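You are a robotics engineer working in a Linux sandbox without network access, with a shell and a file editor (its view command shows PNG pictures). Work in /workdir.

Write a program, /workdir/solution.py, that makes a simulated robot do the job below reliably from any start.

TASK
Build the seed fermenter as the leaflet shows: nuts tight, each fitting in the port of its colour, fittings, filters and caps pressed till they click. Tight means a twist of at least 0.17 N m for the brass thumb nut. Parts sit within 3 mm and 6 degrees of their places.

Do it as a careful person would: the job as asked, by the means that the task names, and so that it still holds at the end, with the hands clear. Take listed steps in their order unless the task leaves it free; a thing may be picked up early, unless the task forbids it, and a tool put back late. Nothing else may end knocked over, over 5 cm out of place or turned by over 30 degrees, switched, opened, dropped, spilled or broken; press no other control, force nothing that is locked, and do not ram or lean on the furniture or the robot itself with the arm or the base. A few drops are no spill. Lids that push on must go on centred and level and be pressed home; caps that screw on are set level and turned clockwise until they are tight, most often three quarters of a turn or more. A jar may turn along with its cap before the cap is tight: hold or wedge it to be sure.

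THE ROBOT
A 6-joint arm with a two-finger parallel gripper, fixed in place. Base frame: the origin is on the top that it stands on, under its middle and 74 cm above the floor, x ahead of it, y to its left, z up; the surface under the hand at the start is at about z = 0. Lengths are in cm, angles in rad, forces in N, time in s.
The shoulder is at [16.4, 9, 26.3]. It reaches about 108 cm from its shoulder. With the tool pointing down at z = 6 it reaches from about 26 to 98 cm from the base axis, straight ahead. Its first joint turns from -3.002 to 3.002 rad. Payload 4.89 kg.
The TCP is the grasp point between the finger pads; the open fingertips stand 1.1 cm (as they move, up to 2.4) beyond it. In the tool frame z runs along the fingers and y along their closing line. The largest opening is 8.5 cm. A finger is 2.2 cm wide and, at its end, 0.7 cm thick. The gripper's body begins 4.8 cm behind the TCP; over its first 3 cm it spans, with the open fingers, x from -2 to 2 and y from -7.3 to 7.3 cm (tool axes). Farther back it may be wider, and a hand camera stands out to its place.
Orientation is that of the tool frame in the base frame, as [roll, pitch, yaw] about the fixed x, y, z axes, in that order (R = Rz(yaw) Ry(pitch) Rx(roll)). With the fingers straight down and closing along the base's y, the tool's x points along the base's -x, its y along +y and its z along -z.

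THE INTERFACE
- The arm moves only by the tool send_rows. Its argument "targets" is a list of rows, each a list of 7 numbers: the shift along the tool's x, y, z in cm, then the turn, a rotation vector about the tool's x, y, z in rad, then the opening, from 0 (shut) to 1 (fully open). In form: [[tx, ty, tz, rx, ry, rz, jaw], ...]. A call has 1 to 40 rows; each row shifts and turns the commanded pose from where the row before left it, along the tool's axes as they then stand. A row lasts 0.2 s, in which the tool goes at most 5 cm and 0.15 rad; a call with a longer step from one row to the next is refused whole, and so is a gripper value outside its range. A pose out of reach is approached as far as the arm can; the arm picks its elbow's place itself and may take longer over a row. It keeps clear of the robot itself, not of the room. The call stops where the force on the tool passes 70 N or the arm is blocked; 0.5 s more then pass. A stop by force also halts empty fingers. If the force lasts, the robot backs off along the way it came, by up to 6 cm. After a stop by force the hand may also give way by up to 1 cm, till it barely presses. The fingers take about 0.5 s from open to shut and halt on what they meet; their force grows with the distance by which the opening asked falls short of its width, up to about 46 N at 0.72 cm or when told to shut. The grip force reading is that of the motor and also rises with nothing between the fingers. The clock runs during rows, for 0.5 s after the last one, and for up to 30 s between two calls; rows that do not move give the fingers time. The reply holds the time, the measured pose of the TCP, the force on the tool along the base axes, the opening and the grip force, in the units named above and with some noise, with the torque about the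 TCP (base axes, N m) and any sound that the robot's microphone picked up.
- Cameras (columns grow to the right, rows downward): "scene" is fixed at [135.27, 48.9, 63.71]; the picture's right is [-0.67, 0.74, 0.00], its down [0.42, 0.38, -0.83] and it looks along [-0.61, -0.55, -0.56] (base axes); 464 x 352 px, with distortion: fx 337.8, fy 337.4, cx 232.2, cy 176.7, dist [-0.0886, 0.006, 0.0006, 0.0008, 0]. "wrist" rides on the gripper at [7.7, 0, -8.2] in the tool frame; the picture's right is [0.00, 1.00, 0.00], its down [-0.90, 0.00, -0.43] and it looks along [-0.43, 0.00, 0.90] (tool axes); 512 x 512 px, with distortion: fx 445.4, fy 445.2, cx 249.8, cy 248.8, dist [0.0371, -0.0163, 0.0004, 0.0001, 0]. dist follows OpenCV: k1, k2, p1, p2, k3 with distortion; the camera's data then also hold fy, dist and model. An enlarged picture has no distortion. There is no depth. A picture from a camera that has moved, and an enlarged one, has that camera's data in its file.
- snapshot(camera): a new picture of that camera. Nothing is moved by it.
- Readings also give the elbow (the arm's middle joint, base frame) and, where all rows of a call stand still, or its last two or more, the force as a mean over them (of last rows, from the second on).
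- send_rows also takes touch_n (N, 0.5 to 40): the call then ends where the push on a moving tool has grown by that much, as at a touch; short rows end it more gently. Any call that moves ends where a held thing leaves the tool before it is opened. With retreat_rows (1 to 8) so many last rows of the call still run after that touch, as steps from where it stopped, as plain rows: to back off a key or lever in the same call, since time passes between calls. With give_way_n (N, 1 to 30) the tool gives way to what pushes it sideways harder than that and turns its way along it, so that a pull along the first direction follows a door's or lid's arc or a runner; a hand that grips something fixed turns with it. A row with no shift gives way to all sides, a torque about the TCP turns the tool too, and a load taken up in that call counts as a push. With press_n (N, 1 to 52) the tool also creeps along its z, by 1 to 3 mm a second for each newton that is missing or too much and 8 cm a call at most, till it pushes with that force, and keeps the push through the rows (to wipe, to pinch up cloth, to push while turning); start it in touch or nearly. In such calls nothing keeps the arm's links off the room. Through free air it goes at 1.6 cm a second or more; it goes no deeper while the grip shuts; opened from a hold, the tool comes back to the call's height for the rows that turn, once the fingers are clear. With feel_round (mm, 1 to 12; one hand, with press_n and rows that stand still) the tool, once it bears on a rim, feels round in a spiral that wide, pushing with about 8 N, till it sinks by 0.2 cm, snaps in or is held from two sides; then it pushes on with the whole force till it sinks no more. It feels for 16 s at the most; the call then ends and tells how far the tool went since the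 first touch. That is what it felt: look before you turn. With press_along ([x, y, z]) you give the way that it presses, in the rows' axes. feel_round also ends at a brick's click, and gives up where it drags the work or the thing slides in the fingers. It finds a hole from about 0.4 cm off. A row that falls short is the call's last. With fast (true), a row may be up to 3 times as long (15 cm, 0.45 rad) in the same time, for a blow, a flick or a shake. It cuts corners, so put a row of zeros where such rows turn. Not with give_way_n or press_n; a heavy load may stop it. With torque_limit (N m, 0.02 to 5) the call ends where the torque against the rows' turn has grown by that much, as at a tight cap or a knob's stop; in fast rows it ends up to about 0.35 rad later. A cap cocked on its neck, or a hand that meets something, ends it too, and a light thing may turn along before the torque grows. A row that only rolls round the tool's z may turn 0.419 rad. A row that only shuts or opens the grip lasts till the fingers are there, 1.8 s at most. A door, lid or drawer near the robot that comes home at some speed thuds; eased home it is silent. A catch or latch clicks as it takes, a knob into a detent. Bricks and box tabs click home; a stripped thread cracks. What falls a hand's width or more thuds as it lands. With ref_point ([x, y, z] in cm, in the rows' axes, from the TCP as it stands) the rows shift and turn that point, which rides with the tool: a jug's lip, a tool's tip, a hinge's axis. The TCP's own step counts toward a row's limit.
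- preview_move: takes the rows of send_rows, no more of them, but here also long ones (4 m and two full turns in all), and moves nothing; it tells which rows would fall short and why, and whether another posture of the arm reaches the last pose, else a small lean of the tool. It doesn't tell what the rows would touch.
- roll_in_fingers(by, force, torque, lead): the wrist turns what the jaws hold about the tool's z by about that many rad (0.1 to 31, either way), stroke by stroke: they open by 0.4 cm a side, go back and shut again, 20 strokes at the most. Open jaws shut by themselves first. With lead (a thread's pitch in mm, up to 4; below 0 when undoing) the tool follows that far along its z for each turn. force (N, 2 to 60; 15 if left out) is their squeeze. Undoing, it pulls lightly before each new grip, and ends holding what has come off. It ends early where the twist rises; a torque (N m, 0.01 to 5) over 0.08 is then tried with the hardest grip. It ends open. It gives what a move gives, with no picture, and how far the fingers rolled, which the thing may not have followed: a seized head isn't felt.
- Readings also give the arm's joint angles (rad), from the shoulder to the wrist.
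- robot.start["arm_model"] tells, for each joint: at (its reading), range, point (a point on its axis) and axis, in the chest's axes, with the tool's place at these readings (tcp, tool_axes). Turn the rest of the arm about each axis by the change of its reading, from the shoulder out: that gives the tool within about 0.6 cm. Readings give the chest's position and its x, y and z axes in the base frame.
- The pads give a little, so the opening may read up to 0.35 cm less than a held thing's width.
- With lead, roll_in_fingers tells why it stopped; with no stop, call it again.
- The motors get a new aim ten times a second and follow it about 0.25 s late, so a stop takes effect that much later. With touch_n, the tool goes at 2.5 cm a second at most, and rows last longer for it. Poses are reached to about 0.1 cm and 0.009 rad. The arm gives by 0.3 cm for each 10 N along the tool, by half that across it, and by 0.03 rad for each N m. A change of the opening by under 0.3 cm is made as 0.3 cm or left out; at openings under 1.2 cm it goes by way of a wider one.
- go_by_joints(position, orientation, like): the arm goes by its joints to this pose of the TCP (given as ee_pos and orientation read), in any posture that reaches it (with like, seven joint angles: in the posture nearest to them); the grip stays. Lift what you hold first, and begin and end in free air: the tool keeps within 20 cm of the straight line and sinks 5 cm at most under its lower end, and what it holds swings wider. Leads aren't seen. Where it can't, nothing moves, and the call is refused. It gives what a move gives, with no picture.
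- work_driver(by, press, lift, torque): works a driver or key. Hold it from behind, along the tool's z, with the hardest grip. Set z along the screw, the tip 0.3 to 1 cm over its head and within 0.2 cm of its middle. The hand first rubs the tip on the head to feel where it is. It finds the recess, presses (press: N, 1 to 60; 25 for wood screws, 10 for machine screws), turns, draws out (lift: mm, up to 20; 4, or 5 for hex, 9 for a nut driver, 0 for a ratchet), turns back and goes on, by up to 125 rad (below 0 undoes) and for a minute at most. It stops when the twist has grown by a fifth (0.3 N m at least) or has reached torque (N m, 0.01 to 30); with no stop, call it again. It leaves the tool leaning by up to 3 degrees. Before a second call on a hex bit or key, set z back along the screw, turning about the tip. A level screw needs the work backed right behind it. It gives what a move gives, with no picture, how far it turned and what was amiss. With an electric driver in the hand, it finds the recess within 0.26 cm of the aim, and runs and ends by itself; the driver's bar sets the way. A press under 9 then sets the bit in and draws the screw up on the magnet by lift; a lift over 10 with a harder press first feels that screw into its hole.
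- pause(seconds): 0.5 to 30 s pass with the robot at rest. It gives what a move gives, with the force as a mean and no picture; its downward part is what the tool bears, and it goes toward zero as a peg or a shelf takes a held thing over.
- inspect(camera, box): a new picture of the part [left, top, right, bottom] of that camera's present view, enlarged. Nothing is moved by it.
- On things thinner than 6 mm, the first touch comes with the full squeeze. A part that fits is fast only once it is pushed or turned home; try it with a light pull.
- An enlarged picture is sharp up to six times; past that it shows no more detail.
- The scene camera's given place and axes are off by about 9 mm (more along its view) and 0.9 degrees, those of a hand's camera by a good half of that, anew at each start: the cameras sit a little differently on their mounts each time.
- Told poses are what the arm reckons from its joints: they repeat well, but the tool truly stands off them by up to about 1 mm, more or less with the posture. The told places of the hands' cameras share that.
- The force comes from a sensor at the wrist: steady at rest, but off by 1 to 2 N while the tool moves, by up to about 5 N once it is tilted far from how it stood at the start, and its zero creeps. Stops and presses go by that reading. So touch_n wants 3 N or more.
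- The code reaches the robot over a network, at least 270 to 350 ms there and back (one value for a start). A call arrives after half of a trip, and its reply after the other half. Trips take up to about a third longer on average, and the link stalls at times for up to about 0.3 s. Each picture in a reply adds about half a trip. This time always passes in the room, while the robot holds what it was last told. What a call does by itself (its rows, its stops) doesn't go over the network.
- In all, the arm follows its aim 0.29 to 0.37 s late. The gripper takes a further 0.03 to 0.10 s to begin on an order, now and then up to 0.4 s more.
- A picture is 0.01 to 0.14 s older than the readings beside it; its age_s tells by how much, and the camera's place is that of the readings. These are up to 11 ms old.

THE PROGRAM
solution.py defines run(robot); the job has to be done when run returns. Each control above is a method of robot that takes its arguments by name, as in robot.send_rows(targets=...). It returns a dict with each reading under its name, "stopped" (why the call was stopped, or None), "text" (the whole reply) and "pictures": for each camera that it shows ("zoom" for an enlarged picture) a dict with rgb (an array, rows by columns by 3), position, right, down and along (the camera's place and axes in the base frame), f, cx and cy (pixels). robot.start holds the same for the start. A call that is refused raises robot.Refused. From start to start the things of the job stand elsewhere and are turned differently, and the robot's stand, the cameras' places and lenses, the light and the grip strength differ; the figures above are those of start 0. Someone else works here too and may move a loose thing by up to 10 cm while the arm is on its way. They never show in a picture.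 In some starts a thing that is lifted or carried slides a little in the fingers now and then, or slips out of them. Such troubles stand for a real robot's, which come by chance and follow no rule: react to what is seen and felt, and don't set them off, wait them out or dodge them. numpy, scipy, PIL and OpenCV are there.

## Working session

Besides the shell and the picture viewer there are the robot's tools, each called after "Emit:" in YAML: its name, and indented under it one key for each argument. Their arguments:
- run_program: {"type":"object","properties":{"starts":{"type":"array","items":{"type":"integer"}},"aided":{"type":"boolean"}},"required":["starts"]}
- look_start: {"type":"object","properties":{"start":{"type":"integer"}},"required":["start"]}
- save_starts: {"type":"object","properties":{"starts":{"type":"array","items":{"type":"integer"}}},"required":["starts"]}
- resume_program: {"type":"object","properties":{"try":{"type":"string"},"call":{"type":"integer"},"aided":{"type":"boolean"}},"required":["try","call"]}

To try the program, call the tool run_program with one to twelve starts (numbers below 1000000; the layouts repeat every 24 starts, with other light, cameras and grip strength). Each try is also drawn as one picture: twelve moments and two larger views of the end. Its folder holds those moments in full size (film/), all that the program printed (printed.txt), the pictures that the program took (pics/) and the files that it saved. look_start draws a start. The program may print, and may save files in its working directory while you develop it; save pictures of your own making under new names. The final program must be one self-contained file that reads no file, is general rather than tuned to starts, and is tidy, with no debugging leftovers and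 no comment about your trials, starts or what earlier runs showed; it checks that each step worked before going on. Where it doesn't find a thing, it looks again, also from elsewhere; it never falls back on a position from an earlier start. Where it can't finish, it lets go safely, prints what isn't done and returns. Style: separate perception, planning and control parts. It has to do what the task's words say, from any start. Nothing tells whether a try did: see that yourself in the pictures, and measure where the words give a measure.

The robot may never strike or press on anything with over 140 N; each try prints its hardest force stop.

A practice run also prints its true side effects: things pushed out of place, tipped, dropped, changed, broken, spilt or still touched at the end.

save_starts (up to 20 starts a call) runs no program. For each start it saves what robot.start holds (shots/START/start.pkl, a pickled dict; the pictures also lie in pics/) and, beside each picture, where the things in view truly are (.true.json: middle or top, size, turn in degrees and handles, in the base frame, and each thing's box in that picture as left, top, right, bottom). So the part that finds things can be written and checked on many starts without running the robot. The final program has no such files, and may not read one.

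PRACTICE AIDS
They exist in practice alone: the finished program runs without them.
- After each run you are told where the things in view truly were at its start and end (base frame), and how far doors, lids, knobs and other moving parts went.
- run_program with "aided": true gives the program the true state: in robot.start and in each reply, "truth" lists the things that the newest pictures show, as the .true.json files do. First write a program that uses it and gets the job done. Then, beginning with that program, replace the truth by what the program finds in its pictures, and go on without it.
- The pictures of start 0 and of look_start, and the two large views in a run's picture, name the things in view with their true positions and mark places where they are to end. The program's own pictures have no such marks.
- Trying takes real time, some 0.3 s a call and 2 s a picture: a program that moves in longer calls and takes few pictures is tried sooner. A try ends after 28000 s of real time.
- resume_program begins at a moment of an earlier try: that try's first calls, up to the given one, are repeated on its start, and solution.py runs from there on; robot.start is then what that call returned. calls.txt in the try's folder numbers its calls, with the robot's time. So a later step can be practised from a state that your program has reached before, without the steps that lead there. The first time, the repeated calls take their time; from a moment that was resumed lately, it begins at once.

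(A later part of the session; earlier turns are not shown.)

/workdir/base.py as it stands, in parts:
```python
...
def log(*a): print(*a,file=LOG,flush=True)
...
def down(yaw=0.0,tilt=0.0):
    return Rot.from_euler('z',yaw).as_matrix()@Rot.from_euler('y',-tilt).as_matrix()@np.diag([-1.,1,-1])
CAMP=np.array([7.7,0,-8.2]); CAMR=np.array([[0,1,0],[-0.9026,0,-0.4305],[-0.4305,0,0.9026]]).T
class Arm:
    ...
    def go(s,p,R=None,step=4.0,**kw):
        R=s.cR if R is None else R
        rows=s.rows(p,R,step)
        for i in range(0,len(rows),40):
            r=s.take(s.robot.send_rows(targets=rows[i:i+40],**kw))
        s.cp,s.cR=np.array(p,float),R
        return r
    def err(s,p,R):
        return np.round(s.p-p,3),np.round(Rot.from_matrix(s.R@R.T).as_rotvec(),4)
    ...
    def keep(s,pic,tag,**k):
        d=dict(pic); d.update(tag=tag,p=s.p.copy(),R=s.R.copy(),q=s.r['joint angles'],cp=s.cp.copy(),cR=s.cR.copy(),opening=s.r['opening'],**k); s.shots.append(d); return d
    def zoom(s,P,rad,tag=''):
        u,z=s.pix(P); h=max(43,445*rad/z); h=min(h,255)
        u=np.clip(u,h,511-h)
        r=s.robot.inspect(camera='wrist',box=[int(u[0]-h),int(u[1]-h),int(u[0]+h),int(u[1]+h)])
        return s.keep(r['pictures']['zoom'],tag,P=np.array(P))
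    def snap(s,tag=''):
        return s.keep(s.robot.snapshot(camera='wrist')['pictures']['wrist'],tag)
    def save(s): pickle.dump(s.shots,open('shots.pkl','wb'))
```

```bash
cd /workdir; cat > an1.py <<'E'
import pickle,glob,numpy as np,cv2
from scipy.spatial.transform import Rotation as Rot
np.set_printoptions(suppress=True,linewidth=200,precision=2)
S=pickle.load(open(sorted(glob.glob('runs/*'))[-1]+'/shots.pkl','rb'))
cv2.imwrite('v/a.png',S[0]['rgb'][...,::-1])
for k,s in enumerate(S):
    g=s['rgb'].astype(float); m=((g[...,0]-g[...,2])>40)
    m=cv2.morphologyEx(m.astype(np.uint8),cv2.MORPH_CLOSE,np.ones((7,7)))
    c=max(cv2.findContours(m,0,1)[0],key=len); M=cv2.moments(cv2.convexHull(c)); u=np.array([M['m10'],M['m01']])/M['m00']
    n=np.array([(u[0]-s['cx'])/s['f'],(u[1]-s['cy'])/s['f'],1])
    C=np.array([s['right'],s['down'],s['along']]).T
    d=C@n; P=s['position']+d*(1.2-s['position'][2])/d[2]
    if k==0: n0=n;P0=P;C0=C;s0=s
    print(s['tag'],'cmd',(s['cp']-s0['cp'])[:2]*10,'told',(s['p']-s0['p'])*10,'cam',(s['position']-s0['position'])*10,'rot',Rot.from_matrix(C@C0.T).as_rotvec()*1000,'img mm',-(n-n0)[[1,0]]*190,'P',(P-P0)[:2]*10)
E
python3 an1.py
```

```text
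same cmd [0. 0.] told [0. 0. 0.] cam [0. 0. 0.] rot [-0.  0. -0.] img mm [-0. -0.] P [0. 0.]
same cmd [0. 0.] told [0. 0. 0.] cam [0.  0.  0.1] rot [-0.1  -0.09 -0.02] img mm [ 0.04 -0.04] P [0.03 0.03]
same cmd [0. 0.] told [0. 0. 0.] cam [0.  0.  0.1] rot [-0.12  0.    0.02] img mm [ 0.08 -0.03] P [-0.03  0.01]
same cmd [0. 0.] told [0. 0. 0.] cam [0.  0.  0.1] rot [-0.1   0.   -0.02] img mm [ 0.06 -0.03] P [-0.01  0.01]
y cmd [0. 0.] told [-0.2 -0.2 -0.1] cam [0.  0.  0.1] rot [-0.12  0.    0.02] img mm [ 0.06 -0.02] P [-0.01  0.01]
y cmd [0.  0.2] told [-0.2 -0.2 -0.1] cam [0.  0.  0.1] rot [-0.12  0.    0.02] img mm [ 0.06 -0.03] P [-0.01  0.02]
y cmd [0.  0.4] told [-0.2 -0.2 -0.1] cam [0.  0.  0.1] rot [-0.1   0.   -0.02] img mm [ 0.04 -0.03] P [0.01 0.01]
y cmd [0.  0.6] told [ 0.5  0.5 -0.1] cam [ 0.9  0.6 -0.2] rot [ 0.09  0.89 -0.14] img mm [0.65 0.68] P [-0.19 -0.1 ]
y cmd [0.  0.8] told [ 0.5  0.5 -0.1] cam [ 0.9  0.6 -0.1] rot [ 0.09  0.76 -0.19] img mm [0.69 0.66] P [-0.15 -0.08]
y cmd [0. 1.] told [ 0.1  0.5 -0.3] cam [ 0.2  1.3 -0.1] rot [-0.02 -0.04 -0.17] img mm [0.15 1.31] P [-0.03 -0.07]
y cmd [0.  1.2] told [-0.1  0.7 -0.3] cam [ 0.3  1.2 -0.1] rot [ 0.05  0.18 -0.26] img mm [0.2  1.18] P [-0.04 -0.04]
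y cmd [0.  1.4] told [-0.1  0.7 -0.3] cam [ 0.3  1.2 -0.1] rot [ 0.05  0.18 -0.26] img mm [0.18 1.18] P [-0.02 -0.04]
y cmd [0.  1.6] told [-0.1  0.7 -0.3] cam [ 0.3  1.2 -0.1] rot [ 0.05  0.18 -0.26] img mm [0.16 1.17] P [ 0.01 -0.03]
y cmd [0.  1.8] told [-0.1  0.7 -0.3] cam [ 0.3  1.2 -0.1] rot [ 0.05  0.18 -0.26] img mm [0.18 1.18] P [-0.01 -0.04]
y cmd [0. 2.] told [ 0.   2.1 -0.5] cam [0.4 2.2 0. ] rot [-0.02  0.27  0.1 ] img mm [0.19 2.18] P [ 0.11 -0.05]
y cmd [0.  2.2] told [ 0.   1.9 -0.4] cam [0.4 2.2 0. ] rot [-0.02  0.18  0.05] img mm [0.2  2.18] P [ 0.12 -0.05]
y cmd [0.  2.4] told [ 0.   1.9 -0.4] cam [0.4 2.2 0. ] rot [-0.02  0.18  0.05] img mm [0.21 2.18] P [ 0.11 -0.05]
y cmd [0.  2.6] told [ 0.   1.9 -0.4] cam [0.4 2.2 0. ] rot [-0.02  0.18  0.05] img mm [0.21 2.18] P [ 0.11 -0.05]
x cmd [0.  2.6] told [ 0.   1.9 -0.4] cam [0.4 2.2 0. ] rot [-0.02  0.18  0.05] img mm [0.2  2.18] P [ 0.12 -0.05]
x cmd [0.2 2.6] told [ 0.   1.9 -0.4] cam [0.4 2.2 0.1] rot [-0.02  0.18  0.05] img mm [0.2  2.18] P [ 0.18 -0.05]
x cmd [0.4 2.6] told [ 0.5  2.5 -0.6] cam [0.9 2.7 0. ] rot [-0.02  0.18  0.05] img mm [0.67 2.64] P [ 0.06 -0.02]
x cmd [0.6 2.6] told [ 0.5  2.4 -0.5] cam [0.9 2.7 0. ] rot [-0.02  0.18  0.05] img mm [0.67 2.64] P [ 0.06 -0.02]
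x cmd [0.8 2.6] told [ 0.5  2.4 -0.5] cam [0.9 2.7 0. ] rot [-0.02  0.18  0.05] img mm [0.69 2.64] P [ 0.04 -0.01]
x cmd [1.  2.6] told [ 0.5  2.4 -0.5] cam [0.9 2.7 0. ] rot [-0.02  0.18  0.05] img mm [0.67 2.65] P [ 0.06 -0.02]
x cmd [1.2 2.6] told [ 0.5  2.4 -0.5] cam [0.9 2.7 0. ] rot [-0.02  0.18  0.05] img mm [0.68 2.64] P [ 0.05 -0.02]
x cmd [1.4 2.6] told [ 1.9  2.4 -0.5] cam [ 2.1  2.6 -0.2] rot [-0.24  0.4  -0.43] img mm [1.63 2.6 ] P [-0.05 -0.15]
x cmd [1.6 2.6] told [ 1.7  2.4 -0.4] cam [ 2.   2.6 -0.2] rot [-0.24  0.31 -0.43] img mm [1.64 2.62] P [-0.13 -0.16]
x cmd [1.8 2.6] told [ 1.8  2.4 -0.4] cam [ 2.   2.6 -0.2] rot [-0.24  0.31 -0.43] img mm [1.64 2.62] P [-0.14 -0.16]
x cmd [2.  2.6] told [ 1.8  2.4 -0.4] cam [ 2.   2.6 -0.2] rot [-0.24  0.31 -0.43] img mm [1.65 2.62] P [-0.15 -0.16]
x cmd [2.2 2.6] told [ 1.7  2.4 -0.4] cam [ 2.   2.6 -0.2] rot [-0.24  0.31 -0.43] img mm [1.63 2.62] P [-0.12 -0.16]
x cmd [2.4 2.6] told [ 1.8  2.4 -0.4] cam [ 2.   2.6 -0.2] rot [-0.24  0.31 -0.43] img mm [1.63 2.61] P [-0.13 -0.16]
x cmd [2.6 2.6] told [ 2.9  2.4 -0.6] cam [ 3.3  2.7 -0.4] rot [-0.14  0.09 -0.09] img mm [2.6  2.58] P [-0.03  0.03]
```

```bash
cd /workdir
cat base.py > solution.py; cat >> solution.py <<'E'
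def look_pose(P,yaw,tilt,dist):
    R=down(yaw)@Rot.from_euler('y',tilt).as_matrix()
    cam=np.array(P)-R@CAMR[:,2]*dist
    return cam-R@CAMP,R
def run(robot):
    a=Arm(robot)
    a.go([46,-26,32],down())
    for x in (35,50,65,80,92):
        a.go([x,0,32],down(0,0.15 if x>90 else 0)); a.snap('over')
    PL=[93.1,-10.7,1.2]
    def view(P,yaw,tilt,dist,rad,tag):
        p,R=look_pose(P,yaw,tilt,dist); 
        a.go(p,R); log(tag,yaw,tilt,dist,p.round(1),a.err(p,R),a.r['joint angles']); a.zoom(P,rad,tag)
    for yaw,tilt,dist in [(0,0,28),(0,-0.3,28),(0,0.3,28),(0.8,0,28),(1.6,0,28),(2.4,0,28),(1.6,-0.3,28),(1.6,0.3,28),(0,0,36),(-0.8,0,28),(-1.3,0,28),(0,0,22)]:
        view(PL,yaw,tilt,dist,8,'plate')
    a.go([85,0,25],down())
    for n,P,rad in [('turbine',[92.5,2.4,1.2],2.8),('sleeve',[85.9,1.9,1.0],1.8),('impeller',[97.8,8.9,1.2],2.8),('pcap',[97.9,.1,.7],1.8)]:
        for yaw,tilt in [(0,0),(1.2,0),(-1.2,0),(0,0.45)]:
            if P[0]>95 and tilt==0:
                p,R=look_pose(P,yaw,0,20); R=Rot.from_euler('y',-0.25).as_matrix()@R; p=np.array(P)-R@CAMR[:,2]*20-R@CAMP
                a.go(p,R); log(n,a.err(p,R)); a.zoom(P,rad,n)
            else: view(P,yaw,tilt,20 if tilt==0 else 22,rad,n)
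    a.go([88,0,25],down())
    for tilt,d in [(0.3,32),(0.5,26),(0.2,40)]:
        view([110.8,-2.2,0.6],0,tilt,d,6.5,'ring')
    a.go([80,0,30],down())
    for yaw,tilt in [(0,0),(1.57,0),(3.0,0),(1.57,-0.4),(0,-0.4),(-1.57,0),(0,0.5)]:
        view([72,-1.3,10],yaw,tilt,30,9.5,'vessel')
        a.zoom([72,-1.3,9.5],2,'spindle')
    a.go([55,0,30],down())
    for n,P,rad in [('nut',[50.7,-6.5,0.9],2),('gfilter',[56.9,7.2,1.5],2.2)]:
        for yaw,tilt in [(0,0),(1.57,0),(3,0),(0,0.6)]:
            view(P,yaw,tilt,22,rad,n)
    a.save()
E
```

```text
(no output)
```

Emit:
run_program:
  starts: [0]

```text
start 0: the program ran to its end; ended at 182 s after 114 calls; force stops 0; side effects: none; picture: runs/007_start0/film.png
truly, at the start (base frame, cm): fermenter vessel middle [72.0, -1.3, 7.5], turned 172.0 degrees; steel turbine middle [92.5, 2.4, 1.2], turned 173.0 degrees; white spacer sleeve middle [85.9, 1.9, 1.0], turned -148.0 degrees; teal impeller middle [97.8, 8.9, 1.2], turned 157.0 degrees; red seal ring middle [110.8, -2.2, 0.6], turned -161.0 degrees; beige head plate middle [93.1, -10.7, 1.7], turned -179.0 degrees; purple spindle cap middle [97.9, 0.1, 0.7], turned -149.0 degrees; brass thumb nut middle [63.8, 12.2, 0.9], turned -179.0 degrees; brass thumb nut middle [50.7, -6.5, 0.9], turned -173.0 degrees; brass thumb nut middle [41.4, -2.5, 0.9], turned -144.0 degrees; red acidity probe middle [39.3, -18.7, 7.1], turned 169.0 degrees; blue oxygen probe middle [56.6, -22.0, 7.1], turned 169.0 degrees; yellow temperature sensor middle [43.6, -19.5, 7.0], turned 169.0 degrees; green air sparger middle [34.9, -17.9, 7.5], turned 169.0 degrees; orange sample pipe middle [52.2, -21.2, 7.0], turned 169.0 degrees; black blanking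 bung middle [60.9, -22.8, 9.8], turned 169.0 degrees
truly, at the end (base frame, cm): fermenter vessel middle [71.4, -0.7, 7.5], turned -180.0 degrees; steel turbine middle [92.5, 2.4, 1.2], turned 173.0 degrees; white spacer sleeve middle [85.9, 1.9, 1.0], turned -148.0 degrees; teal impeller middle [97.8, 8.9, 1.2], turned 157.0 degrees; red seal ring middle [110.8, -2.2, 0.6], turned -161.0 degrees; beige head plate middle [93.1, -10.7, 1.7], turned -179.0 degrees; purple spindle cap middle [97.9, 0.1, 0.7], turned -149.0 degrees; brass thumb nut middle [63.8, 12.2, 0.9], turned -179.0 degrees; brass thumb nut middle [50.7, -6.5, 0.9], turned -173.0 degrees; red acidity probe middle [39.3, -18.7, 7.1], turned 169.0 degrees; blue oxygen probe middle [56.6, -22.0, 7.1], turned 169.0 degrees; yellow temperature sensor middle [43.6, -19.5, 7.0], turned 169.0 degrees; green air sparger middle [34.9, -17.9, 7.5], turned 169.0 degrees; orange sample pipe middle [52.2, -21.2, 7.0], turned 169.0 degrees; black blanking bung middle [60.9, -22.8, 9.8], turned 169.0 degrees; green inlet filter middle [56.9, 7.2, 1.5], turned -153.0 degrees
```

```bash
cd /workdir; cat > dev.py <<'E'
import pickle,glob,numpy as np,cv2
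from scipy.spatial.transform import Rotation as Rot
np.set_printoptions(suppress=True,linewidth=200,precision=3)
def last(k=1): return sorted(glob.glob('runs/*'))[-k]
def load(run=None):
    run=last() if run is None else glob.glob('runs/%03d_*'%run)[0] if isinstance(run,int) else run
    return pickle.load(open(run+'/shots.pkl','rb'))
def show(ims,cols=4,size=400,out='v/a.png',labels=None):
    rows=(len(ims)+cols-1)//cols
    M=np.zeros((rows*size,cols*size,3),np.uint8)
    for k,i in enumerate(ims):
        if isinstance(i,dict): i=i['rgb']
        s=size/max(i.shape[:2]); i=cv2.resize(np.ascontiguousarray(i),None,fx=s,fy=s,interpolation=cv2.INTER_AREA if s<1 else cv2.INTER_CUBIC)[:size,:size].copy()
        if labels: cv2.putText(i,str(labels[k]),(3,14),0,0.45,(255,255,0),1)
        M[k//cols*size:k//cols*size+i.shape[0],k%cols*size:k%cols*size+i.shape[1]]=i
    cv2.imwrite(out,M[...,::-1])
E
python3 -c "
from dev import *
S=load(); print(last(),len(S))
idx=[1,2,3,4,5,6,17,20,21,24,25,28,29,32,33,34,36,37,42,43,48,50,53,54,57]
show([S[i] for i in idx],5,360,labels=[f'{i} '+S[i]['tag'] for i in idx])
"; awk '{print}' $(ls -d runs/* | tail -1)/log.txt | cut -c1-150 | head -12
```

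```text
runs/007_start0 58
plate 0 0 28 [ 88.7 -10.7  18.3] (array([0.004, 0.02 , 0.007]), array([ 0.0036, -0.002 ,  0.0016])) [-0.29, 0.935, 0.0, 0.869, 1.805, 1.567, -0.293]
plate 0 -0.3 28 [ 83.9 -10.7  16.2] (array([0.005, 0.07 , 0.026]), array([-0.0004, -0.004 ,  0.0015])) [-0.339, 0.719, 0.0, 1.44, 2.447, 1.471, -0.325
plate 0 0.3 28 [ 94.  -10.7  18.8] (array([-2.176,  0.06 , -0.537]), array([ 0.0016, -0.127 ,  0.    ])) [-0.267, 1.321, 0.0, 0.072, 1.225, 1.616, -0.
plate 0.8 0 28 [ 90.1 -13.8  18.3] (array([-2.047,  0.103, -0.923]), array([-0.0011, -0.122 ,  0.0029])) [-0.34, 0.867, 0.0, 1.059, 2.042, 1.531, -1.1
plate 1.6 0 28 [ 93.2 -15.1  18.3] (array([-2.147,  0.092, -0.553]), array([-0.0033, -0.1237,  0.001 ])) [-0.34, 0.951, 0.0, 0.888, 1.958, 1.532, -1.9
plate 2.4 0 28 [ 96.3 -13.6  18.3] (array([-2.131,  0.131, -0.183]), array([-0.0004, -0.127 ,  0.0036])) [-0.314, 1.04, 0.0, 0.71, 1.869, 1.531, -2.71
plate 1.6 -0.3 28 [ 93.4 -19.9  16.2] (array([-1.799,  0.071, -0.564]), array([ 9.000e-04, -1.221e-01,  1.000e-04])) [-0.469, 1.087, 0.0, 0.661, 1.71,
plate 1.6 0.3 28 [93.1 -9.8 18.8] (array([-2.154,  0.115, -0.597]), array([-0.0026, -0.1238,  0.0022])) [-0.195, 0.923, 0.0, 0.977, 2.089, 1.841, -1.8
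plate 0 0 36 [ 85.3 -10.7  25.5] (array([-2.942,  0.07 , -1.614]), array([ 0.0004, -0.121 , -0.0004])) [-0.325, 0.661, 0.0, 1.248, 2.025, 1.534, -0.32
plate -0.8 0 28 [90.1 -7.6 18.3] (array([-2.047,  0.057, -0.973]), array([-0.0004, -0.1248, -0.0027])) [-0.264, 0.846, 0.0, 1.1, 2.065, 1.539, 0.539]
plate -1.3 0 28 [91.9 -6.5 18.3] (array([-2.105,  0.095, -0.693]), array([-0.0055, -0.1225, -0.0004])) [-0.244, 0.888, 0.0, 1.012, 2.021, 1.546, 1.058
plate 0 0 22 [ 91.3 -10.7  12.9] (array([-1.469,  0.08 , -0.747]), array([ 0.0018, -0.12  ,  0.0037])) [-0.297, 0.956, 0.0, 1.028, 2.1, 1.534, -0.297]
```

View /workdir/v/a.png

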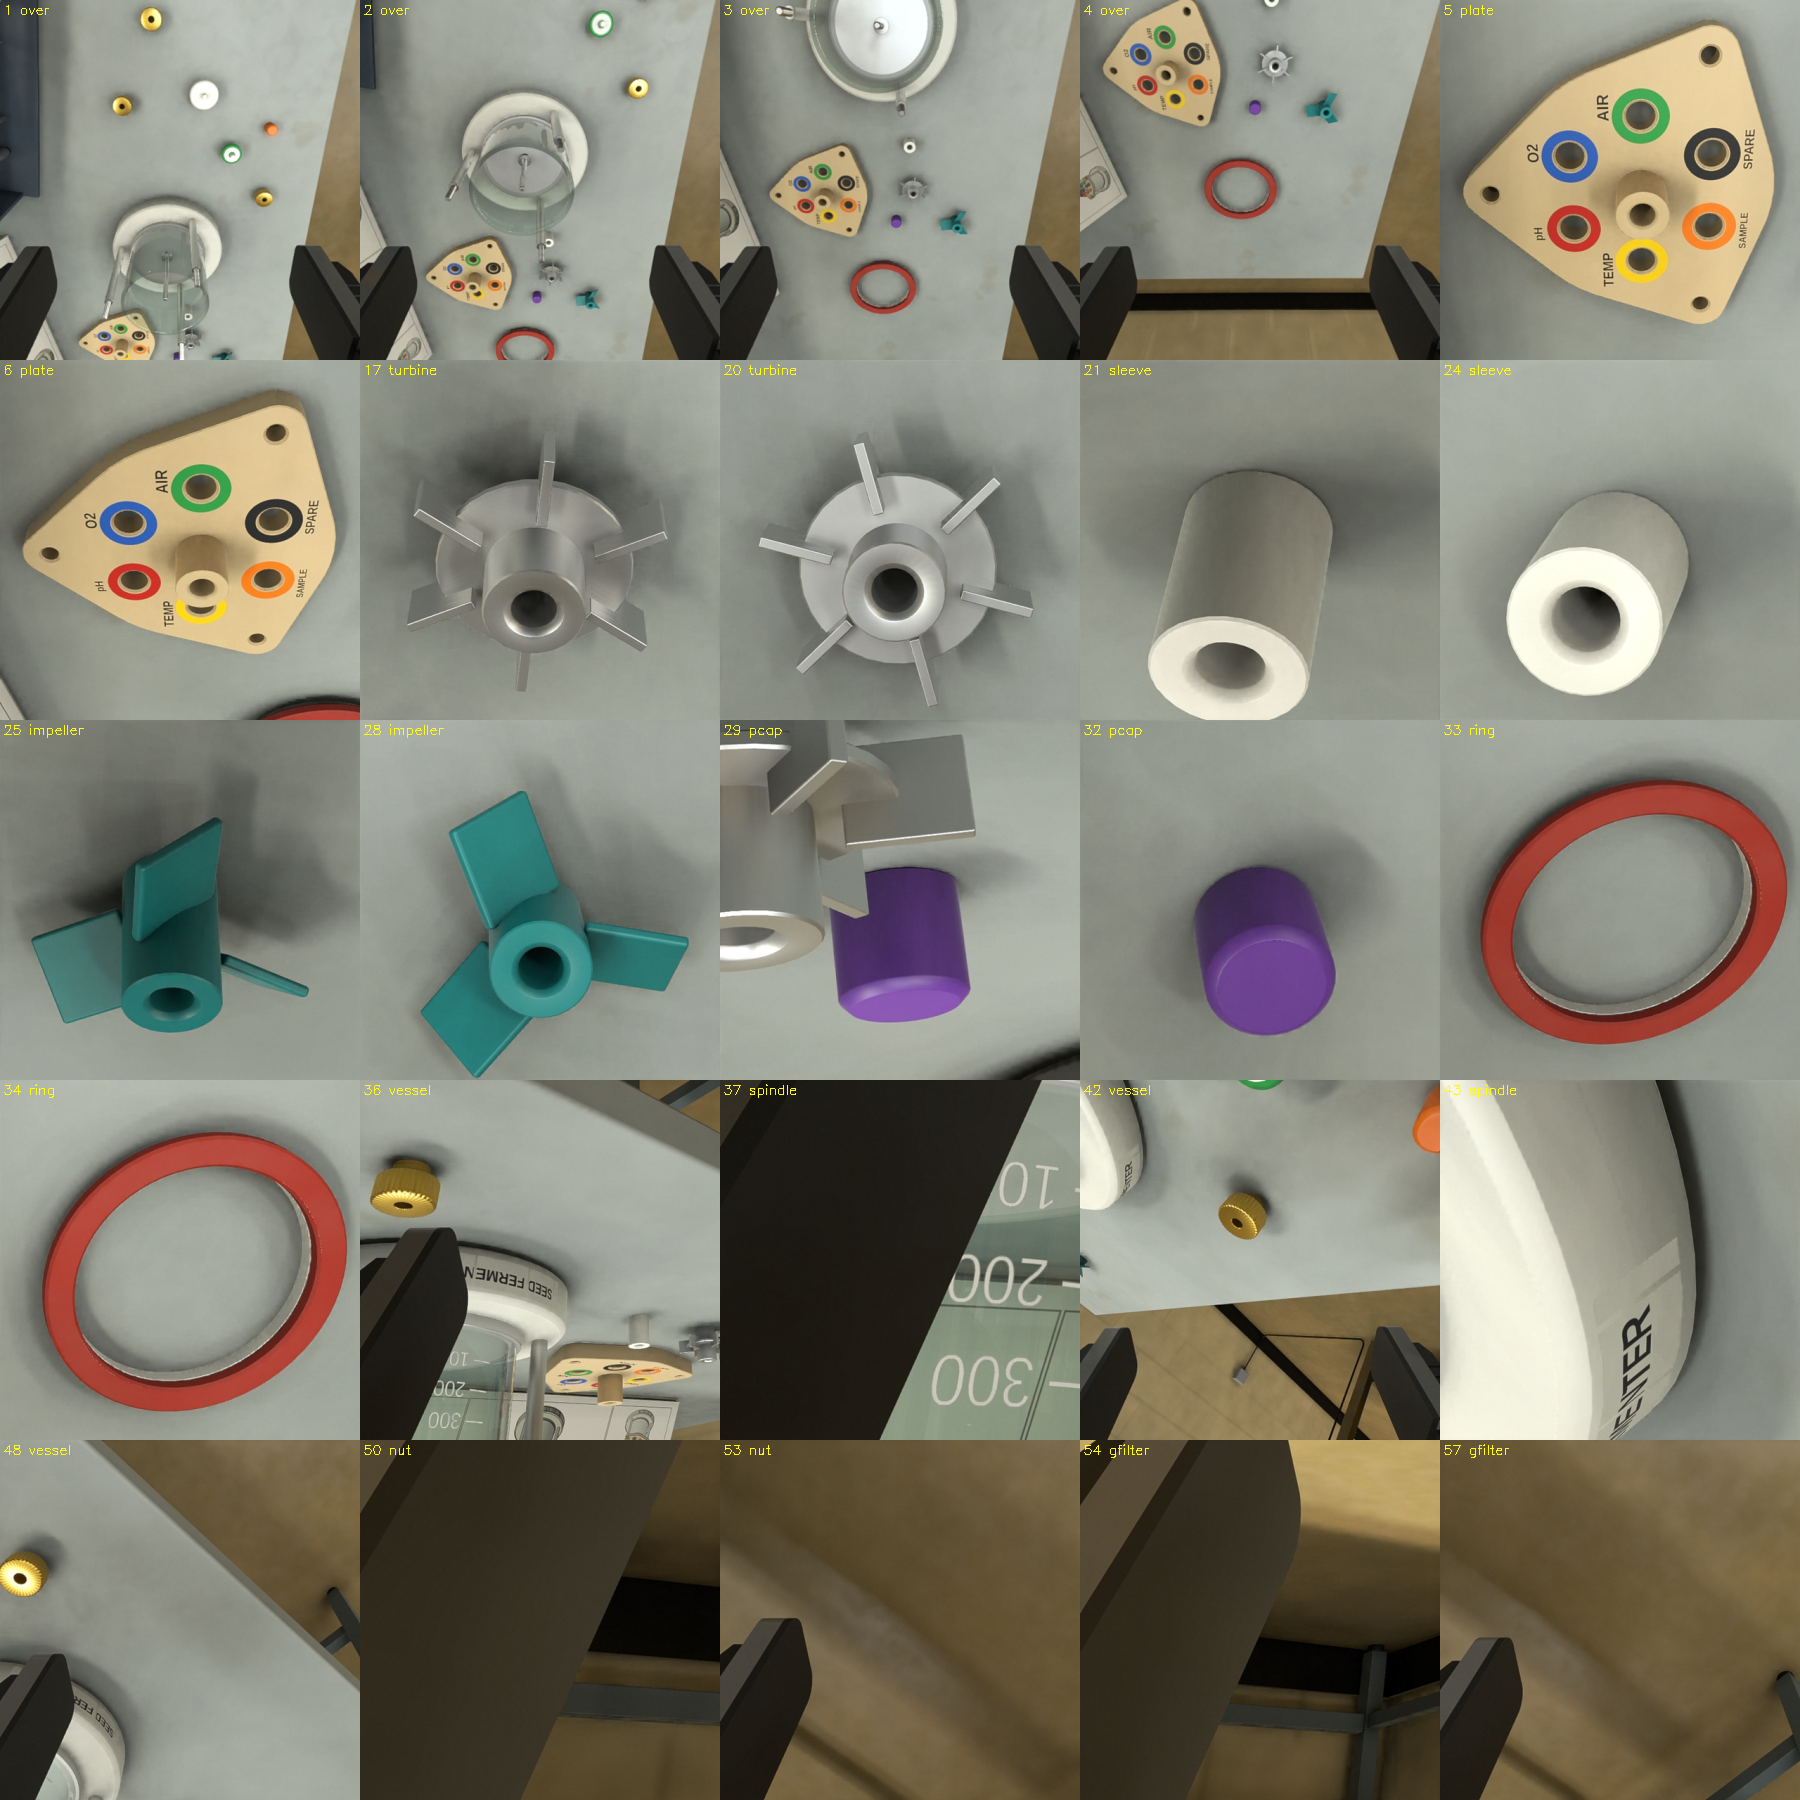

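```bash
cd /workdir; cat base.py > solution.py; cat >> solution.py <<'E'
def run(robot):
    a=Arm(robot); R=down(); rg=np.random.default_rng(0)
    a.go([70,-3,25],R)
    def rec(tag):
        d=a.keep(robot.inspect(camera='wrist',box=[200,200,290,290])['pictures']['zoom'],tag); del d['rgb']
    for i in range(50):
        a.go(np.array([70,-3,25])+rg.uniform(-.15,.15,3),R); rec('rand')
    for i in range(16):
        a.go([70,-3,25],Rot.from_euler('y',0.0015*i).as_matrix()@R); rec('pitch')
    for i in range(16):
        a.go([70,-3,25],Rot.from_euler('z',0.0015*i).as_matrix()@R); rec('yaw')
    a.save()
E
```

```text
(no output)
```

Emit:
run_program:
  starts: [0]

```text
start 0: the program ran to its end; ended at 142 s after 165 calls; force stops 0; side effects: none; picture: runs/008_start0/film.png
truly, at the start (base frame, cm): fermenter vessel middle [72.0, -1.3, 7.5], turned 172.0 degrees; steel turbine middle [92.5, 2.4, 1.2], turned 173.0 degrees; white spacer sleeve middle [85.9, 1.9, 1.0], turned -148.0 degrees; teal impeller middle [97.8, 8.9, 1.2], turned 157.0 degrees; red seal ring middle [110.8, -2.2, 0.6], turned -161.0 degrees; beige head plate middle [93.1, -10.7, 1.7], turned -179.0 degrees; purple spindle cap middle [97.9, 0.1, 0.7], turned -149.0 degrees; brass thumb nut middle [63.8, 12.2, 0.9], turned -179.0 degrees; brass thumb nut middle [50.7, -6.5, 0.9], turned -173.0 degrees; brass thumb nut middle [41.4, -2.5, 0.9], turned -144.0 degrees; red acidity probe middle [39.3, -18.7, 7.1], turned 169.0 degrees; blue oxygen probe middle [56.6, -22.0, 7.1], turned 169.0 degrees; yellow temperature sensor middle [43.6, -19.5, 7.0], turned 169.0 degrees; green air sparger middle [34.9, -17.9, 7.5], turned 169.0 degrees; orange sample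 pipe middle [52.2, -21.2, 7.0], turned 169.0 degrees; black blanking bung middle [60.9, -22.8, 9.8], turned 169.0 degrees
truly, at the end (base frame, cm): fermenter vessel middle [72.0, -1.3, 7.5], turned 172.0 degrees; steel turbine middle [92.5, 2.4, 1.2], turned 173.0 degrees; white spacer sleeve middle [85.9, 1.9, 1.0], turned -148.0 degrees; teal impeller middle [97.8, 8.9, 1.2], turned 157.0 degrees; red seal ring middle [110.8, -2.2, 0.6], turned -161.0 degrees; beige head plate middle [93.1, -10.7, 1.7], turned -179.0 degrees; purple spindle cap middle [97.9, 0.1, 0.7], turned -149.0 degrees; brass thumb nut middle [63.8, 12.2, 0.9], turned -179.0 degrees; brass thumb nut middle [50.7, -6.5, 0.9], turned -173.0 degrees; brass thumb nut middle [41.4, -2.5, 0.9], turned -144.0 degrees; red acidity probe middle [39.3, -18.7, 7.1], turned 169.0 degrees; blue oxygen probe middle [56.6, -22.0, 7.1], turned 169.0 degrees; yellow temperature sensor middle [43.6, -19.5, 7.0], turned 169.0 degrees; green air sparger middle [34.9, -17.9, 7.5], turned 169.0 degrees; orange sample pipe middle [52.2, -21.2, 7.0], turned 169.0 degrees; black blanking bung middle [60.9, -22.8, 9.8], turned 169.0 degrees
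```

```bash
cd /workdir; cat > an1.py <<'E'
from dev import *
np.set_printoptions(precision=2)
S=load()
CAMP=np.array([7.7,0,-8.2]); 
s=pickle.load(open('shots/0/start.pkl','rb')); w=s['pictures']['wrist']
R0=np.array(s['arm_model']['tool_axes']); C=np.array([w['right'],w['down'],w['along']]).T
print(R0.T@C, R0@C, R0@(w['position']-np.array(s['ee_pos'])))
a=np.radians(25.5); CAMR=np.array([[0,1,0],[-np.cos(a),0,-np.sin(a)],[-np.sin(a),0,np.cos(a)]]).T
for k,s in enumerate(S):
    C=np.array([s['right'],s['down'],s['along']]).T; R=C@CAMR.T; p=s['position']-R@CAMP
    if k<22 or k>=50 and k%2==0 or 50<k<60: print(s['tag'],(s['cp']-[70,-3,25])*10,(p-[70,-3,25])*10,(p-s['cp'])*10,Rot.from_matrix(R@np.diag([-1,1,-1])).as_rotvec()*1000,np.round(np.degrees(s['q']),1)[[0,1,3,4,5,6]])
E
python3 an1.py
```

```text
[[-0.   -0.9  -0.43]
 [ 1.   -0.   -0.  ]
 [-0.   -0.43  0.9 ]] [[-0.   -0.9  -0.43]
 [ 1.   -0.   -0.  ]
 [-0.   -0.43  0.9 ]] [ 7.61 -0.09 -8.13]
rand [ 0.41 -0.69 -1.38] [ 0.98 -1.33 -1.73] [ 0.57 -0.64 -0.35] [-0.5  -0.97  0.1 ] [-14.8  23.5  90.8 114.4  90.  -14.8]
rand [-1.45  0.94  1.24] [-1.65  0.44  0.36] [-0.2  -0.5  -0.88] [-0.61 -0.7  -0.04] [-14.7  23.   91.3 114.4  90.  -14.7]
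rand [0.32 0.69 0.13] [-0.23  0.1  -0.63] [-0.55 -0.59 -0.76] [ 0.   -0.88  0.  ] [-14.7  23.3  91.  114.4  90.  -14.7]
rand [ 1.31  0.95 -1.49] [ 1.27  0.25 -1.83] [-0.03 -0.69 -0.34] [-0.57 -0.88 -0.02] [-14.6  23.5  90.8 114.4  90.  -14.7]
rand [ 1.07 -1.4   0.69] [ 1.27 -1.36  0.26] [ 0.2   0.04 -0.43] [-0.59 -0.83 -0.18] [-14.8  23.4  90.7 114.2  90.  -14.8]
rand [-0.97  1.09  0.12] [-0.82  0.97 -0.83] [ 0.16 -0.12 -0.95] [-0.5  -0.97  0.1 ] [-14.6  23.2  91.2 114.5  90.  -14.6]
rand [-0.6  -0.23 -1.42] [-0.15 -1.04 -1.85] [ 0.45 -0.81 -0.43] [-0.38 -0.65 -0.19] [-14.8  23.3  91.1 114.5  90.  -14.8]
rand [-1.13  0.51  0.44] [-0.84 -0.24  0.26] [ 0.29 -0.75 -0.18] [-0.42 -0.79  0.  ] [-14.7  23.2  91.1 114.3  90.  -14.8]
rand [ 0.35 -0.35  1.49] [ 0.66 -0.06  1.16] [ 0.31  0.29 -0.33] [-0.61 -0.79 -0.09] [-14.7  23.3  90.7 114.1  90.  -14.7]
rand [1.44 0.56 0.45] [ 1.95 -0.33  0.15] [ 0.51 -0.88 -0.3 ] [-0.38 -0.65  0.03] [-14.7  23.5  90.5 114.1  90.  -14.7]
rand [ 0.57 -0.33 -1.09] [ 1.26 -0.94 -0.95] [ 0.7  -0.6   0.15] [-0.42 -0.77  0.  ] [-14.7  23.5  90.8 114.3  90.  -14.8]
rand [ 0.66  0.08 -0.57] [ 0.67 -0.44 -0.84] [ 0.01 -0.52 -0.27] [-0.61 -0.83  0.12] [-14.7  23.4  90.9 114.4  90.  -14.7]
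rand [-0.04  1.17  1.3 ] [-0.02  0.57  0.87] [ 0.02 -0.59 -0.43] [-0.33 -0.97  0.03] [-14.6  23.2  90.9 114.1  90.  -14.7]
rand [-0.43  0.21 -0.53] [-0.03 -0.53 -1.13] [ 0.4  -0.74 -0.6 ] [-0.36 -0.88 -0.07] [-14.8  23.3  91.  114.4  90.  -14.8]
rand [ 0.28 -0.49 -0.33] [ 0.66 -1.58 -1.05] [ 0.38 -1.09 -0.72] [-0.62 -0.74 -0.3 ] [-14.8  23.4  90.9 114.4  90.  -14.8]
rand [ 1.17 -0.82  0.37] [ 1.37 -0.84 -0.03] [ 0.2  -0.02 -0.4 ] [-0.42 -0.88 -0.05] [-14.7  23.4  90.7 114.2  90.  -14.7]
rand [-1.25  1.    0.86] [-0.81  0.67  0.49] [ 0.44 -0.33 -0.38] [-0.5 -1.1  0.1] [-14.7  23.1  91.1 114.3  90.  -14.7]
rand [-0.78  1.13 -1.32] [-0.94  0.45 -1.65] [-0.15 -0.68 -0.32] [-0.55 -0.74 -0.06] [-14.6  23.2  91.2 114.5  90.  -14.7]
rand [-0.49 -1.05 -0.15] [-0.34 -1.66 -0.45] [ 0.16 -0.61 -0.3 ] [-0.45 -0.74 -0.3 ] [-14.8  23.3  91.  114.3  90.  -14.9]
rand [ 0.89 -0.81 -1.34] [ 1.08 -1.96 -1.53] [ 0.19 -1.15 -0.18] [-0.61 -0.97 -0.09] [-14.8  23.5  90.8 114.4  90.  -14.8]
rand [-0.29 -0.9  -1.23] [-0.24 -1.53 -1.74] [ 0.05 -0.62 -0.51] [-0.38 -0.79  0.03] [-14.8  23.4  91.1 114.5  90.  -14.9]
rand [ 0.24 -0.6   0.52] [ 0.67 -1.34  0.17] [ 0.43 -0.73 -0.35] [-0.42 -0.88 -0.05] [-14.7  23.3  90.8 114.2  90.  -14.8]
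pitch [0. 0. 0.] [ 0.27 -0.55  0.17] [ 0.27 -0.55  0.17] [-0.5  -0.88 -0.06] [-14.7  23.3  90.9 114.3  90.  -14.8]
pitch [0. 0. 0.] [ 0.27 -0.55  0.17] [ 0.27 -0.55  0.17] [-0.5  -0.88 -0.11] [-14.7  23.3  90.9 114.2  90.  -14.8]
pitch [0. 0. 0.] [ 0.27 -0.55  0.17] [ 0.27 -0.55  0.17] [-0.5  -0.88 -0.11] [-14.7  23.3  90.9 114.2  90.  -14.8]
pitch [0. 0. 0.] [ 0.27 -0.55  0.17] [ 0.27 -0.55  0.17] [-0.5  -0.88 -0.06] [-14.7  23.3  90.9 114.2  90.  -14.8]
pitch [0. 0. 0.] [ 0.27 -0.55  0.17] [ 0.27 -0.55  0.17] [-0.5  -0.88 -0.11] [-14.7  23.3  90.9 114.2  90.  -14.8]
pitch [0. 0. 0.] [ 0.43 -0.52  0.27] [ 0.43 -0.52  0.27] [-0.05  8.2  -0.21] [-14.7  23.5  90.4 113.4  90.1 -14.7]
pitch [0. 0. 0.] [ 0.43 -0.52  0.27] [ 0.43 -0.52  0.27] [-0.17  8.2  -0.19] [-14.7  23.5  90.4 113.5  90.1 -14.7]
pitch [0. 0. 0.] [ 0.42 -0.41  0.28] [ 0.42 -0.41  0.28] [-0.12  8.16 -0.17] [-14.7  23.5  90.4 113.5  90.1 -14.7]
pitch [0. 0. 0.] [ 0.43 -0.51  0.27] [ 0.43 -0.51  0.27] [-0.12  8.2  -0.17] [-14.7  23.5  90.4 113.5  90.1 -14.7]
pitch [0. 0. 0.] [ 0.43 -0.41  0.27] [ 0.43 -0.41  0.27] [-0.12  8.2  -0.17] [-14.7  23.5  90.4 113.5  90.1 -14.7]
pitch [0. 0. 0.] [ 0.56 -0.81  0.26] [ 0.56 -0.81  0.26] [ 0.09 16.25 -0.19] [-14.6  23.8  89.8 112.5  90.3 -14.7]
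pitch [0. 0. 0.] [ 0.57 -0.81  0.26] [ 0.57 -0.81  0.26] [ 0.09 16.16 -0.24] [-14.6  23.8  89.9 112.8  90.2 -14.7]
pitch [0. 0. 0.] [ 0.57 -0.81  0.26] [ 0.57 -0.81  0.26] [ 0.09 16.16 -0.24] [-14.6  23.8  89.9 112.8  90.2 -14.7]
yaw [0. 0. 0.] [ 0.48 -0.55  0.2 ] [ 0.48 -0.55  0.2 ] [-0.45  3.91 -0.11] [-14.7  23.4  90.6 113.8  90.1 -14.7]
yaw [0. 0. 0.] [ 0.46 -0.56  0.18] [ 0.46 -0.56  0.18] [-0.54  4.13 -0.08] [-14.7  23.4  90.6 113.8  90.1 -14.7]
yaw [0. 0. 0.] [ 0.44 -0.69  0.37] [ 0.44 -0.69  0.37] [-0.64  4.31  8.62] [-14.7  23.4  90.6 113.8  90.1 -15.2]
yaw [0. 0. 0.] [ 0.44 -0.69  0.38] [ 0.44 -0.69  0.38] [-0.62  4.24  8.58] [-14.7  23.4  90.6 113.8  90.1 -15.2]
yaw [0. 0. 0.] [ 0.44 -0.69  0.37] [ 0.44 -0.69  0.37] [-0.62  4.29  8.58] [-14.7  23.4  90.6 113.8  90.1 -15.2]
yaw [0. 0. 0.] [ 0.36 -0.73 -0.01] [ 0.36 -0.73 -0.01] [-0.61  3.95 17.05] [-14.7  23.4  90.6 113.8  90.1 -15.7]
yaw [0. 0. 0.] [ 0.36 -0.63  0.09] [ 0.36 -0.63  0.09] [-0.61  3.95 17.1 ] [-14.7  23.4  90.6 113.8  90.1 -15.7]
yaw [0. 0. 0.] [ 0.36 -0.63 -0.01] [ 0.36 -0.63 -0.01] [-0.61  3.95 17.1 ] [-14.7  23.4  90.6 113.8  90.1 -15.7]
```

```bash
cd /workdir
mkdir -p src; cat > src/kin.py <<'E'
import numpy as np, cv2, time, pickle
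from scipy.spatial.transform import Rotation as Rot
LOG=open('log.txt','a')
def log(*a): print(*a,file=LOG,flush=True)
np.set_printoptions(suppress=True,linewidth=200,precision=3)
def rpy(o): return Rot.from_euler('xyz',o).as_matrix()
def rot(v): return cv2.Rodrigues(np.array(v,float))[0]
def rvec(R): return Rot.from_matrix(R).as_rotvec()
def down(yaw=0.0,tilt=0.0): return rot([0,0,yaw])@rot([0,-tilt,0])@np.diag([-1.,1,-1])
_a=np.radians(25.5)
CAMP=np.array([7.7,0,-8.2]); CAMR=np.array([[0,1,0],[-np.cos(_a),0,-np.sin(_a)],[-np.sin(_a),0,np.cos(_a)]]).T
class Kin:
    def __init__(s,start):
        m=start['arm_model']; use=[0,1,3,4,5,6]; s.use=use
        A=np.array(start['chest axes']).T; c=np.array(start['chest position'])
        s.at=np.array(m['at'])[use]; s.range=np.array(m['range'])[use]
        s.pt=np.array(m['point'])[use]@A.T+c; s.ax=np.array(m['axis'])[use]@A.T; s.ax/=np.linalg.norm(s.ax,axis=1)[:,None]
        s.p0=A@np.array(m['tcp'])+c; s.R0=Rot.from_matrix(A@np.array(m['tool_axes']).T).as_matrix()
    def fk(s,q):
        R=np.eye(3);t=np.zeros(3);P=[];X=[]
        for i in range(6):
            P.append(R@s.pt[i]+t);X.append(R@s.ax[i])
            Q=rot(s.ax[i]*(q[i]-s.at[i])); t=t+R@(s.pt[i]-Q@s.pt[i]); R=R@Q
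        return R@s.p0+t,R@s.R0,np.array(P),np.array(X)
    def ik(s,p,R,q):
        q=np.array(q,float)
        for it in range(60):
            pc,Rc,P,X=s.fk(q); e=np.r_[p-pc,20*rvec(R@Rc.T)]
            if np.linalg.norm(e)<0.01: return q
            J=np.vstack([np.cross(X,pc-P).T,20*X.T])
            d=np.linalg.solve(J.T@J+0.05*np.eye(6),J.T@e); d*=min(1,0.3/abs(d).max())
            q=q+d; q[2]=max(q[2],0.12)
        return None
    def path(s,q,p0,R0,p1,R1):
        w=rvec(R0.T@R1); n=int(max(1,np.linalg.norm(p1-p0)/12,np.linalg.norm(w)/0.5))+1
        for k in range(1,n+1):
            q=s.ik(p0+(p1-p0)*k/n,R0@rot(w*k/n),q)
            if q is None or (q<s.range[:,0]+0.05).any() or (q>s.range[:,1]-0.05).any(): return None
        return q
class Arm:
    def __init__(s,robot):
        s.robot=robot; s.kin=Kin(robot.start); s.jaw=min(1.0,robot.start['opening']/8.5); s.take(robot.start); s.cp,s.cR=s.p.copy(),s.R.copy(); s.shots=[]
    def take(s,r):
        s.r=r; s.p=np.array(r['ee_pos'],float); s.R=rpy(r['orientation']); s.q=np.array(r['joint angles'])[s.kin.use]; return r
    def rows(s,p,R,step=4.0,turn=0.14):
        p0,R0=s.cp,s.cR
        d=np.array(p,float)-p0; w=rvec(R0.T@R)
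        n=int(max(1,np.ceil(np.linalg.norm(d)/step),np.ceil(np.linalg.norm(w)/turn)))
        out=[];Rc=R0
        for i in range(n):
            out.append([*(Rc.T@d/n),*(w/n),s.jaw]); Rc=Rc@rot(w/n)
        return [[float(x) for x in r] for r in out]
    def can(s,p,R): return s.kin.path(s.q,s.cp,s.cR,np.array(p,float),R) is not None
    def go(s,p,R=None,step=4.0,**kw):
        R=s.cR if R is None else R; p=np.array(p,float)
        if not s.can(p,R): log('UNREACHABLE',p); return None
        rows=s.rows(p,R,step)
        for i in range(0,len(rows),40):
            r=s.take(s.robot.send_rows(targets=rows[i:i+40],**kw))
            if r['stopped']: break
        s.cp,s.cR=p,R
        if r['stopped'] or np.linalg.norm(s.p-p)>0.3:
            log('resync',r['stopped'],s.p-p); s.cp=s.p.copy()
        if np.linalg.norm(rvec(s.R.T@R))>0.012:
            log('resync rot',rvec(s.R.T@R)); s.cR=s.R.copy()
        return r
    def grip(s,w,n=1):
        s.jaw=float(np.clip(w/8.5,0,1)); return s.take(s.robot.send_rows(targets=[[0,0,0,0,0,0,s.jaw]]*n))
    def pix(s,P):
        q=CAMR.T@(s.R.T@(np.array(P)-s.p)-CAMP); return np.array([249.8+445.4*q[0]/q[2],248.8+445.2*q[1]/q[2]]),q[2]
    def keep(s,pic,tag,**k):
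        d=dict(pic); d.update(tag=tag,p=s.p.copy(),R=s.R.copy(),q=s.r['joint angles'],cp=s.cp.copy(),cR=s.cR.copy(),opening=s.r['opening'],**k); s.shots.append(d); return d
    def zoom(s,P,rad,tag=''):
        u,z=s.pix(P); h=max(43,445*rad/z); h=min(h,255)
        u=np.clip(u,h,511-h)
        r=s.robot.inspect(camera='wrist',box=[int(u[0]-h),int(u[1]-h),int(u[0]+h),int(u[1]+h)])
        return s.keep(r['pictures']['zoom'],tag,P=np.array(P))
    def wide(s,tag=''):
        return s.keep(s.robot.inspect(camera='wrist',box=[0,0,512,512])['pictures']['zoom'],tag)
    def scene(s,P,rad,tag=''):
        c=s.robot.start['pictures']['scene'] if 'scene' in s.robot.start['pictures'] else s.robot.snapshot(camera='scene')['pictures']['scene']
        d=np.array(P)-c['position']; z=d@c['along']; n=np.array([d@c['right'],d@c['down']])/z; n=n*(1+c['dist'][0]*(n@n))
        u=n*c['f']+[c['cx'],c['cy']]; h=max(29,c['f']*rad/z); u=np.clip(u,[h,h],[463-h,351-h])
        return s.keep(s.robot.inspect(camera='scene',box=[int(u[0]-h),int(u[1]-h),int(u[0]+h),int(u[1]+h)])['pictures']['zoom'],tag,P=np.array(P))
    def save(s): pickle.dump(s.shots,open('shots.pkl','wb'))
def look_pose(P,yaw,tilt,dist):
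    R=down(yaw,tilt)
    cam=np.array(P)-R@CAMR[:,2]*dist
    return cam-R@CAMP,R
E
python3 - <<'E'
from dev import *
S=load(7); s=S[1]
C=np.array([s['right'],s['down'],s['along']]).T
for n,u,z in [('wf',(204,95),2),('oc',(271,129),.7),('gf',(231,153),2),('nut',(122,105),1)]:
    u=np.array(u)*512/360; d=C@[(u[0]-s['cx'])/s['f'],(u[1]-s['cy'])/s['f'],1]; print(n,s['position']+d*(z-s['position'][2])/d[2])
for i in range(4):
    d=pickle.load(open(f'shots/{i}/start.pkl','rb')); m=d['arm_model']; print(m['point'][0],m['range'][0],np.linalg.norm(np.array(m['point'][3])-m['point'][2]),m['tool_axes'],d['orientation'],d['pictures']['wrist']['cx'])
E
```

```text
wf [49.848  3.314  2.   ]
oc [54.476 12.321  0.7  ]
gf [57.314  7.124  2.   ]
nut [51.281 -6.793  1.   ]
[6.0, 0.0, 0.0] [-2.96706, 2.96706] 44.471354825325484 [[-1.0, -0.0007, -0.0006], [-0.0007, 1.0, -0.0012], [0.0006, -0.0012, -1.0]] [-3.14, 0.0, 3.141] 249.8
[6.0, 0.0, 0.0] [-2.96706, 2.96706] 44.4778922612122 [[-1.0, 0.0005, 0.0004], [0.0005, 1.0, 0.0004], [-0.0004, 0.0004, -1.0]] [-3.142, 0.0, -3.141] 249.8
[6.0, 0.0, 0.0] [-2.96706, 2.96706] 44.47520320358301 [[-1.0, 0.0004, 0.0003], [0.0004, 1.0, 0.0004], [-0.0003, 0.0004, -1.0]] [-3.141, 0.0, 3.142] 249.8
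[6.0, 0.0, 0.0] [-2.96706, 2.96706] 44.47612505603428 [[-1.0, -0.0001, -0.0004], [-0.0001, 1.0, 0.0001], [0.0004, 0.0001, -1.0]] [3.142, 0.0, 3.141] 249.8
```

```bash
cd /workdir; cat src/kin.py > solution.py; cat >> solution.py <<'E'
def run(robot):
    a=Arm(robot)
    a.go([46,-26,32],down())
    def view(P,yaw,tilt,dist,rad,tag,more=()):
        p,R=look_pose(P,yaw,tilt,dist)
        if p[2]<5: log('low',tag); return
        if a.go(p,R) is None: return
        a.zoom(P,rad,tag)
        for Q,r,t in more: a.zoom(Q,r,t)
    V=np.array([72,-1.3,0])
    a.go([65,0,32],down())
    st=[(V+[6.4*np.cos(t),6.4*np.sin(t),14],1.6,'stud') for t in np.radians([22,142,262])]
    for yaw,tilt in [(0,0),(1.57,0),(2.6,0),(1.57,0.4),(0,0.4),(-1.2,0),(0,-0.4)]:
        view(V+[0,0,10],yaw,tilt,30,9.5,'vessel',[(V+[0,0,10],2,'spindle')])
    a.go([52,3,30],down())
    for n,P,rad in [('nut',[50.7,-6.5,0.9],2),('gfilter',[56.9,7.2,1.5],2.3),('wfilter',[49.4,3.4,1.5],2.6),('ocap',[54.1,12.4,0.7],1.8)]:
        for yaw,tilt in [(0,0),(0,-0.4),(-1.57,0),(-1.57,0.55)]:
            view(P,yaw,tilt,22,rad,n)
        a.go([52,3,15],down())
    a.go([50,-10,30],down())
    F=[(34.9,-17.9,'green'),(39.3,-18.7,'red'),(43.6,-19.5,'yellow'),(47.9,-20.35,'cond'),(52.2,-21.2,'orange'),(56.6,-22,'blue'),(60.9,-22.8,'black')]
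    for yaw,tilt in [(0,0),(-1.57,0),(-1.57,0.5)]:
        for x,y,n in F: view([x,y,11.5],yaw,tilt,22,2.8,n)
    for x,y,n in F[1::2]: view([x,y,7],-1.57,0.6,32,9,'rack')
    a.save()
E
```

```text
(no output)
```

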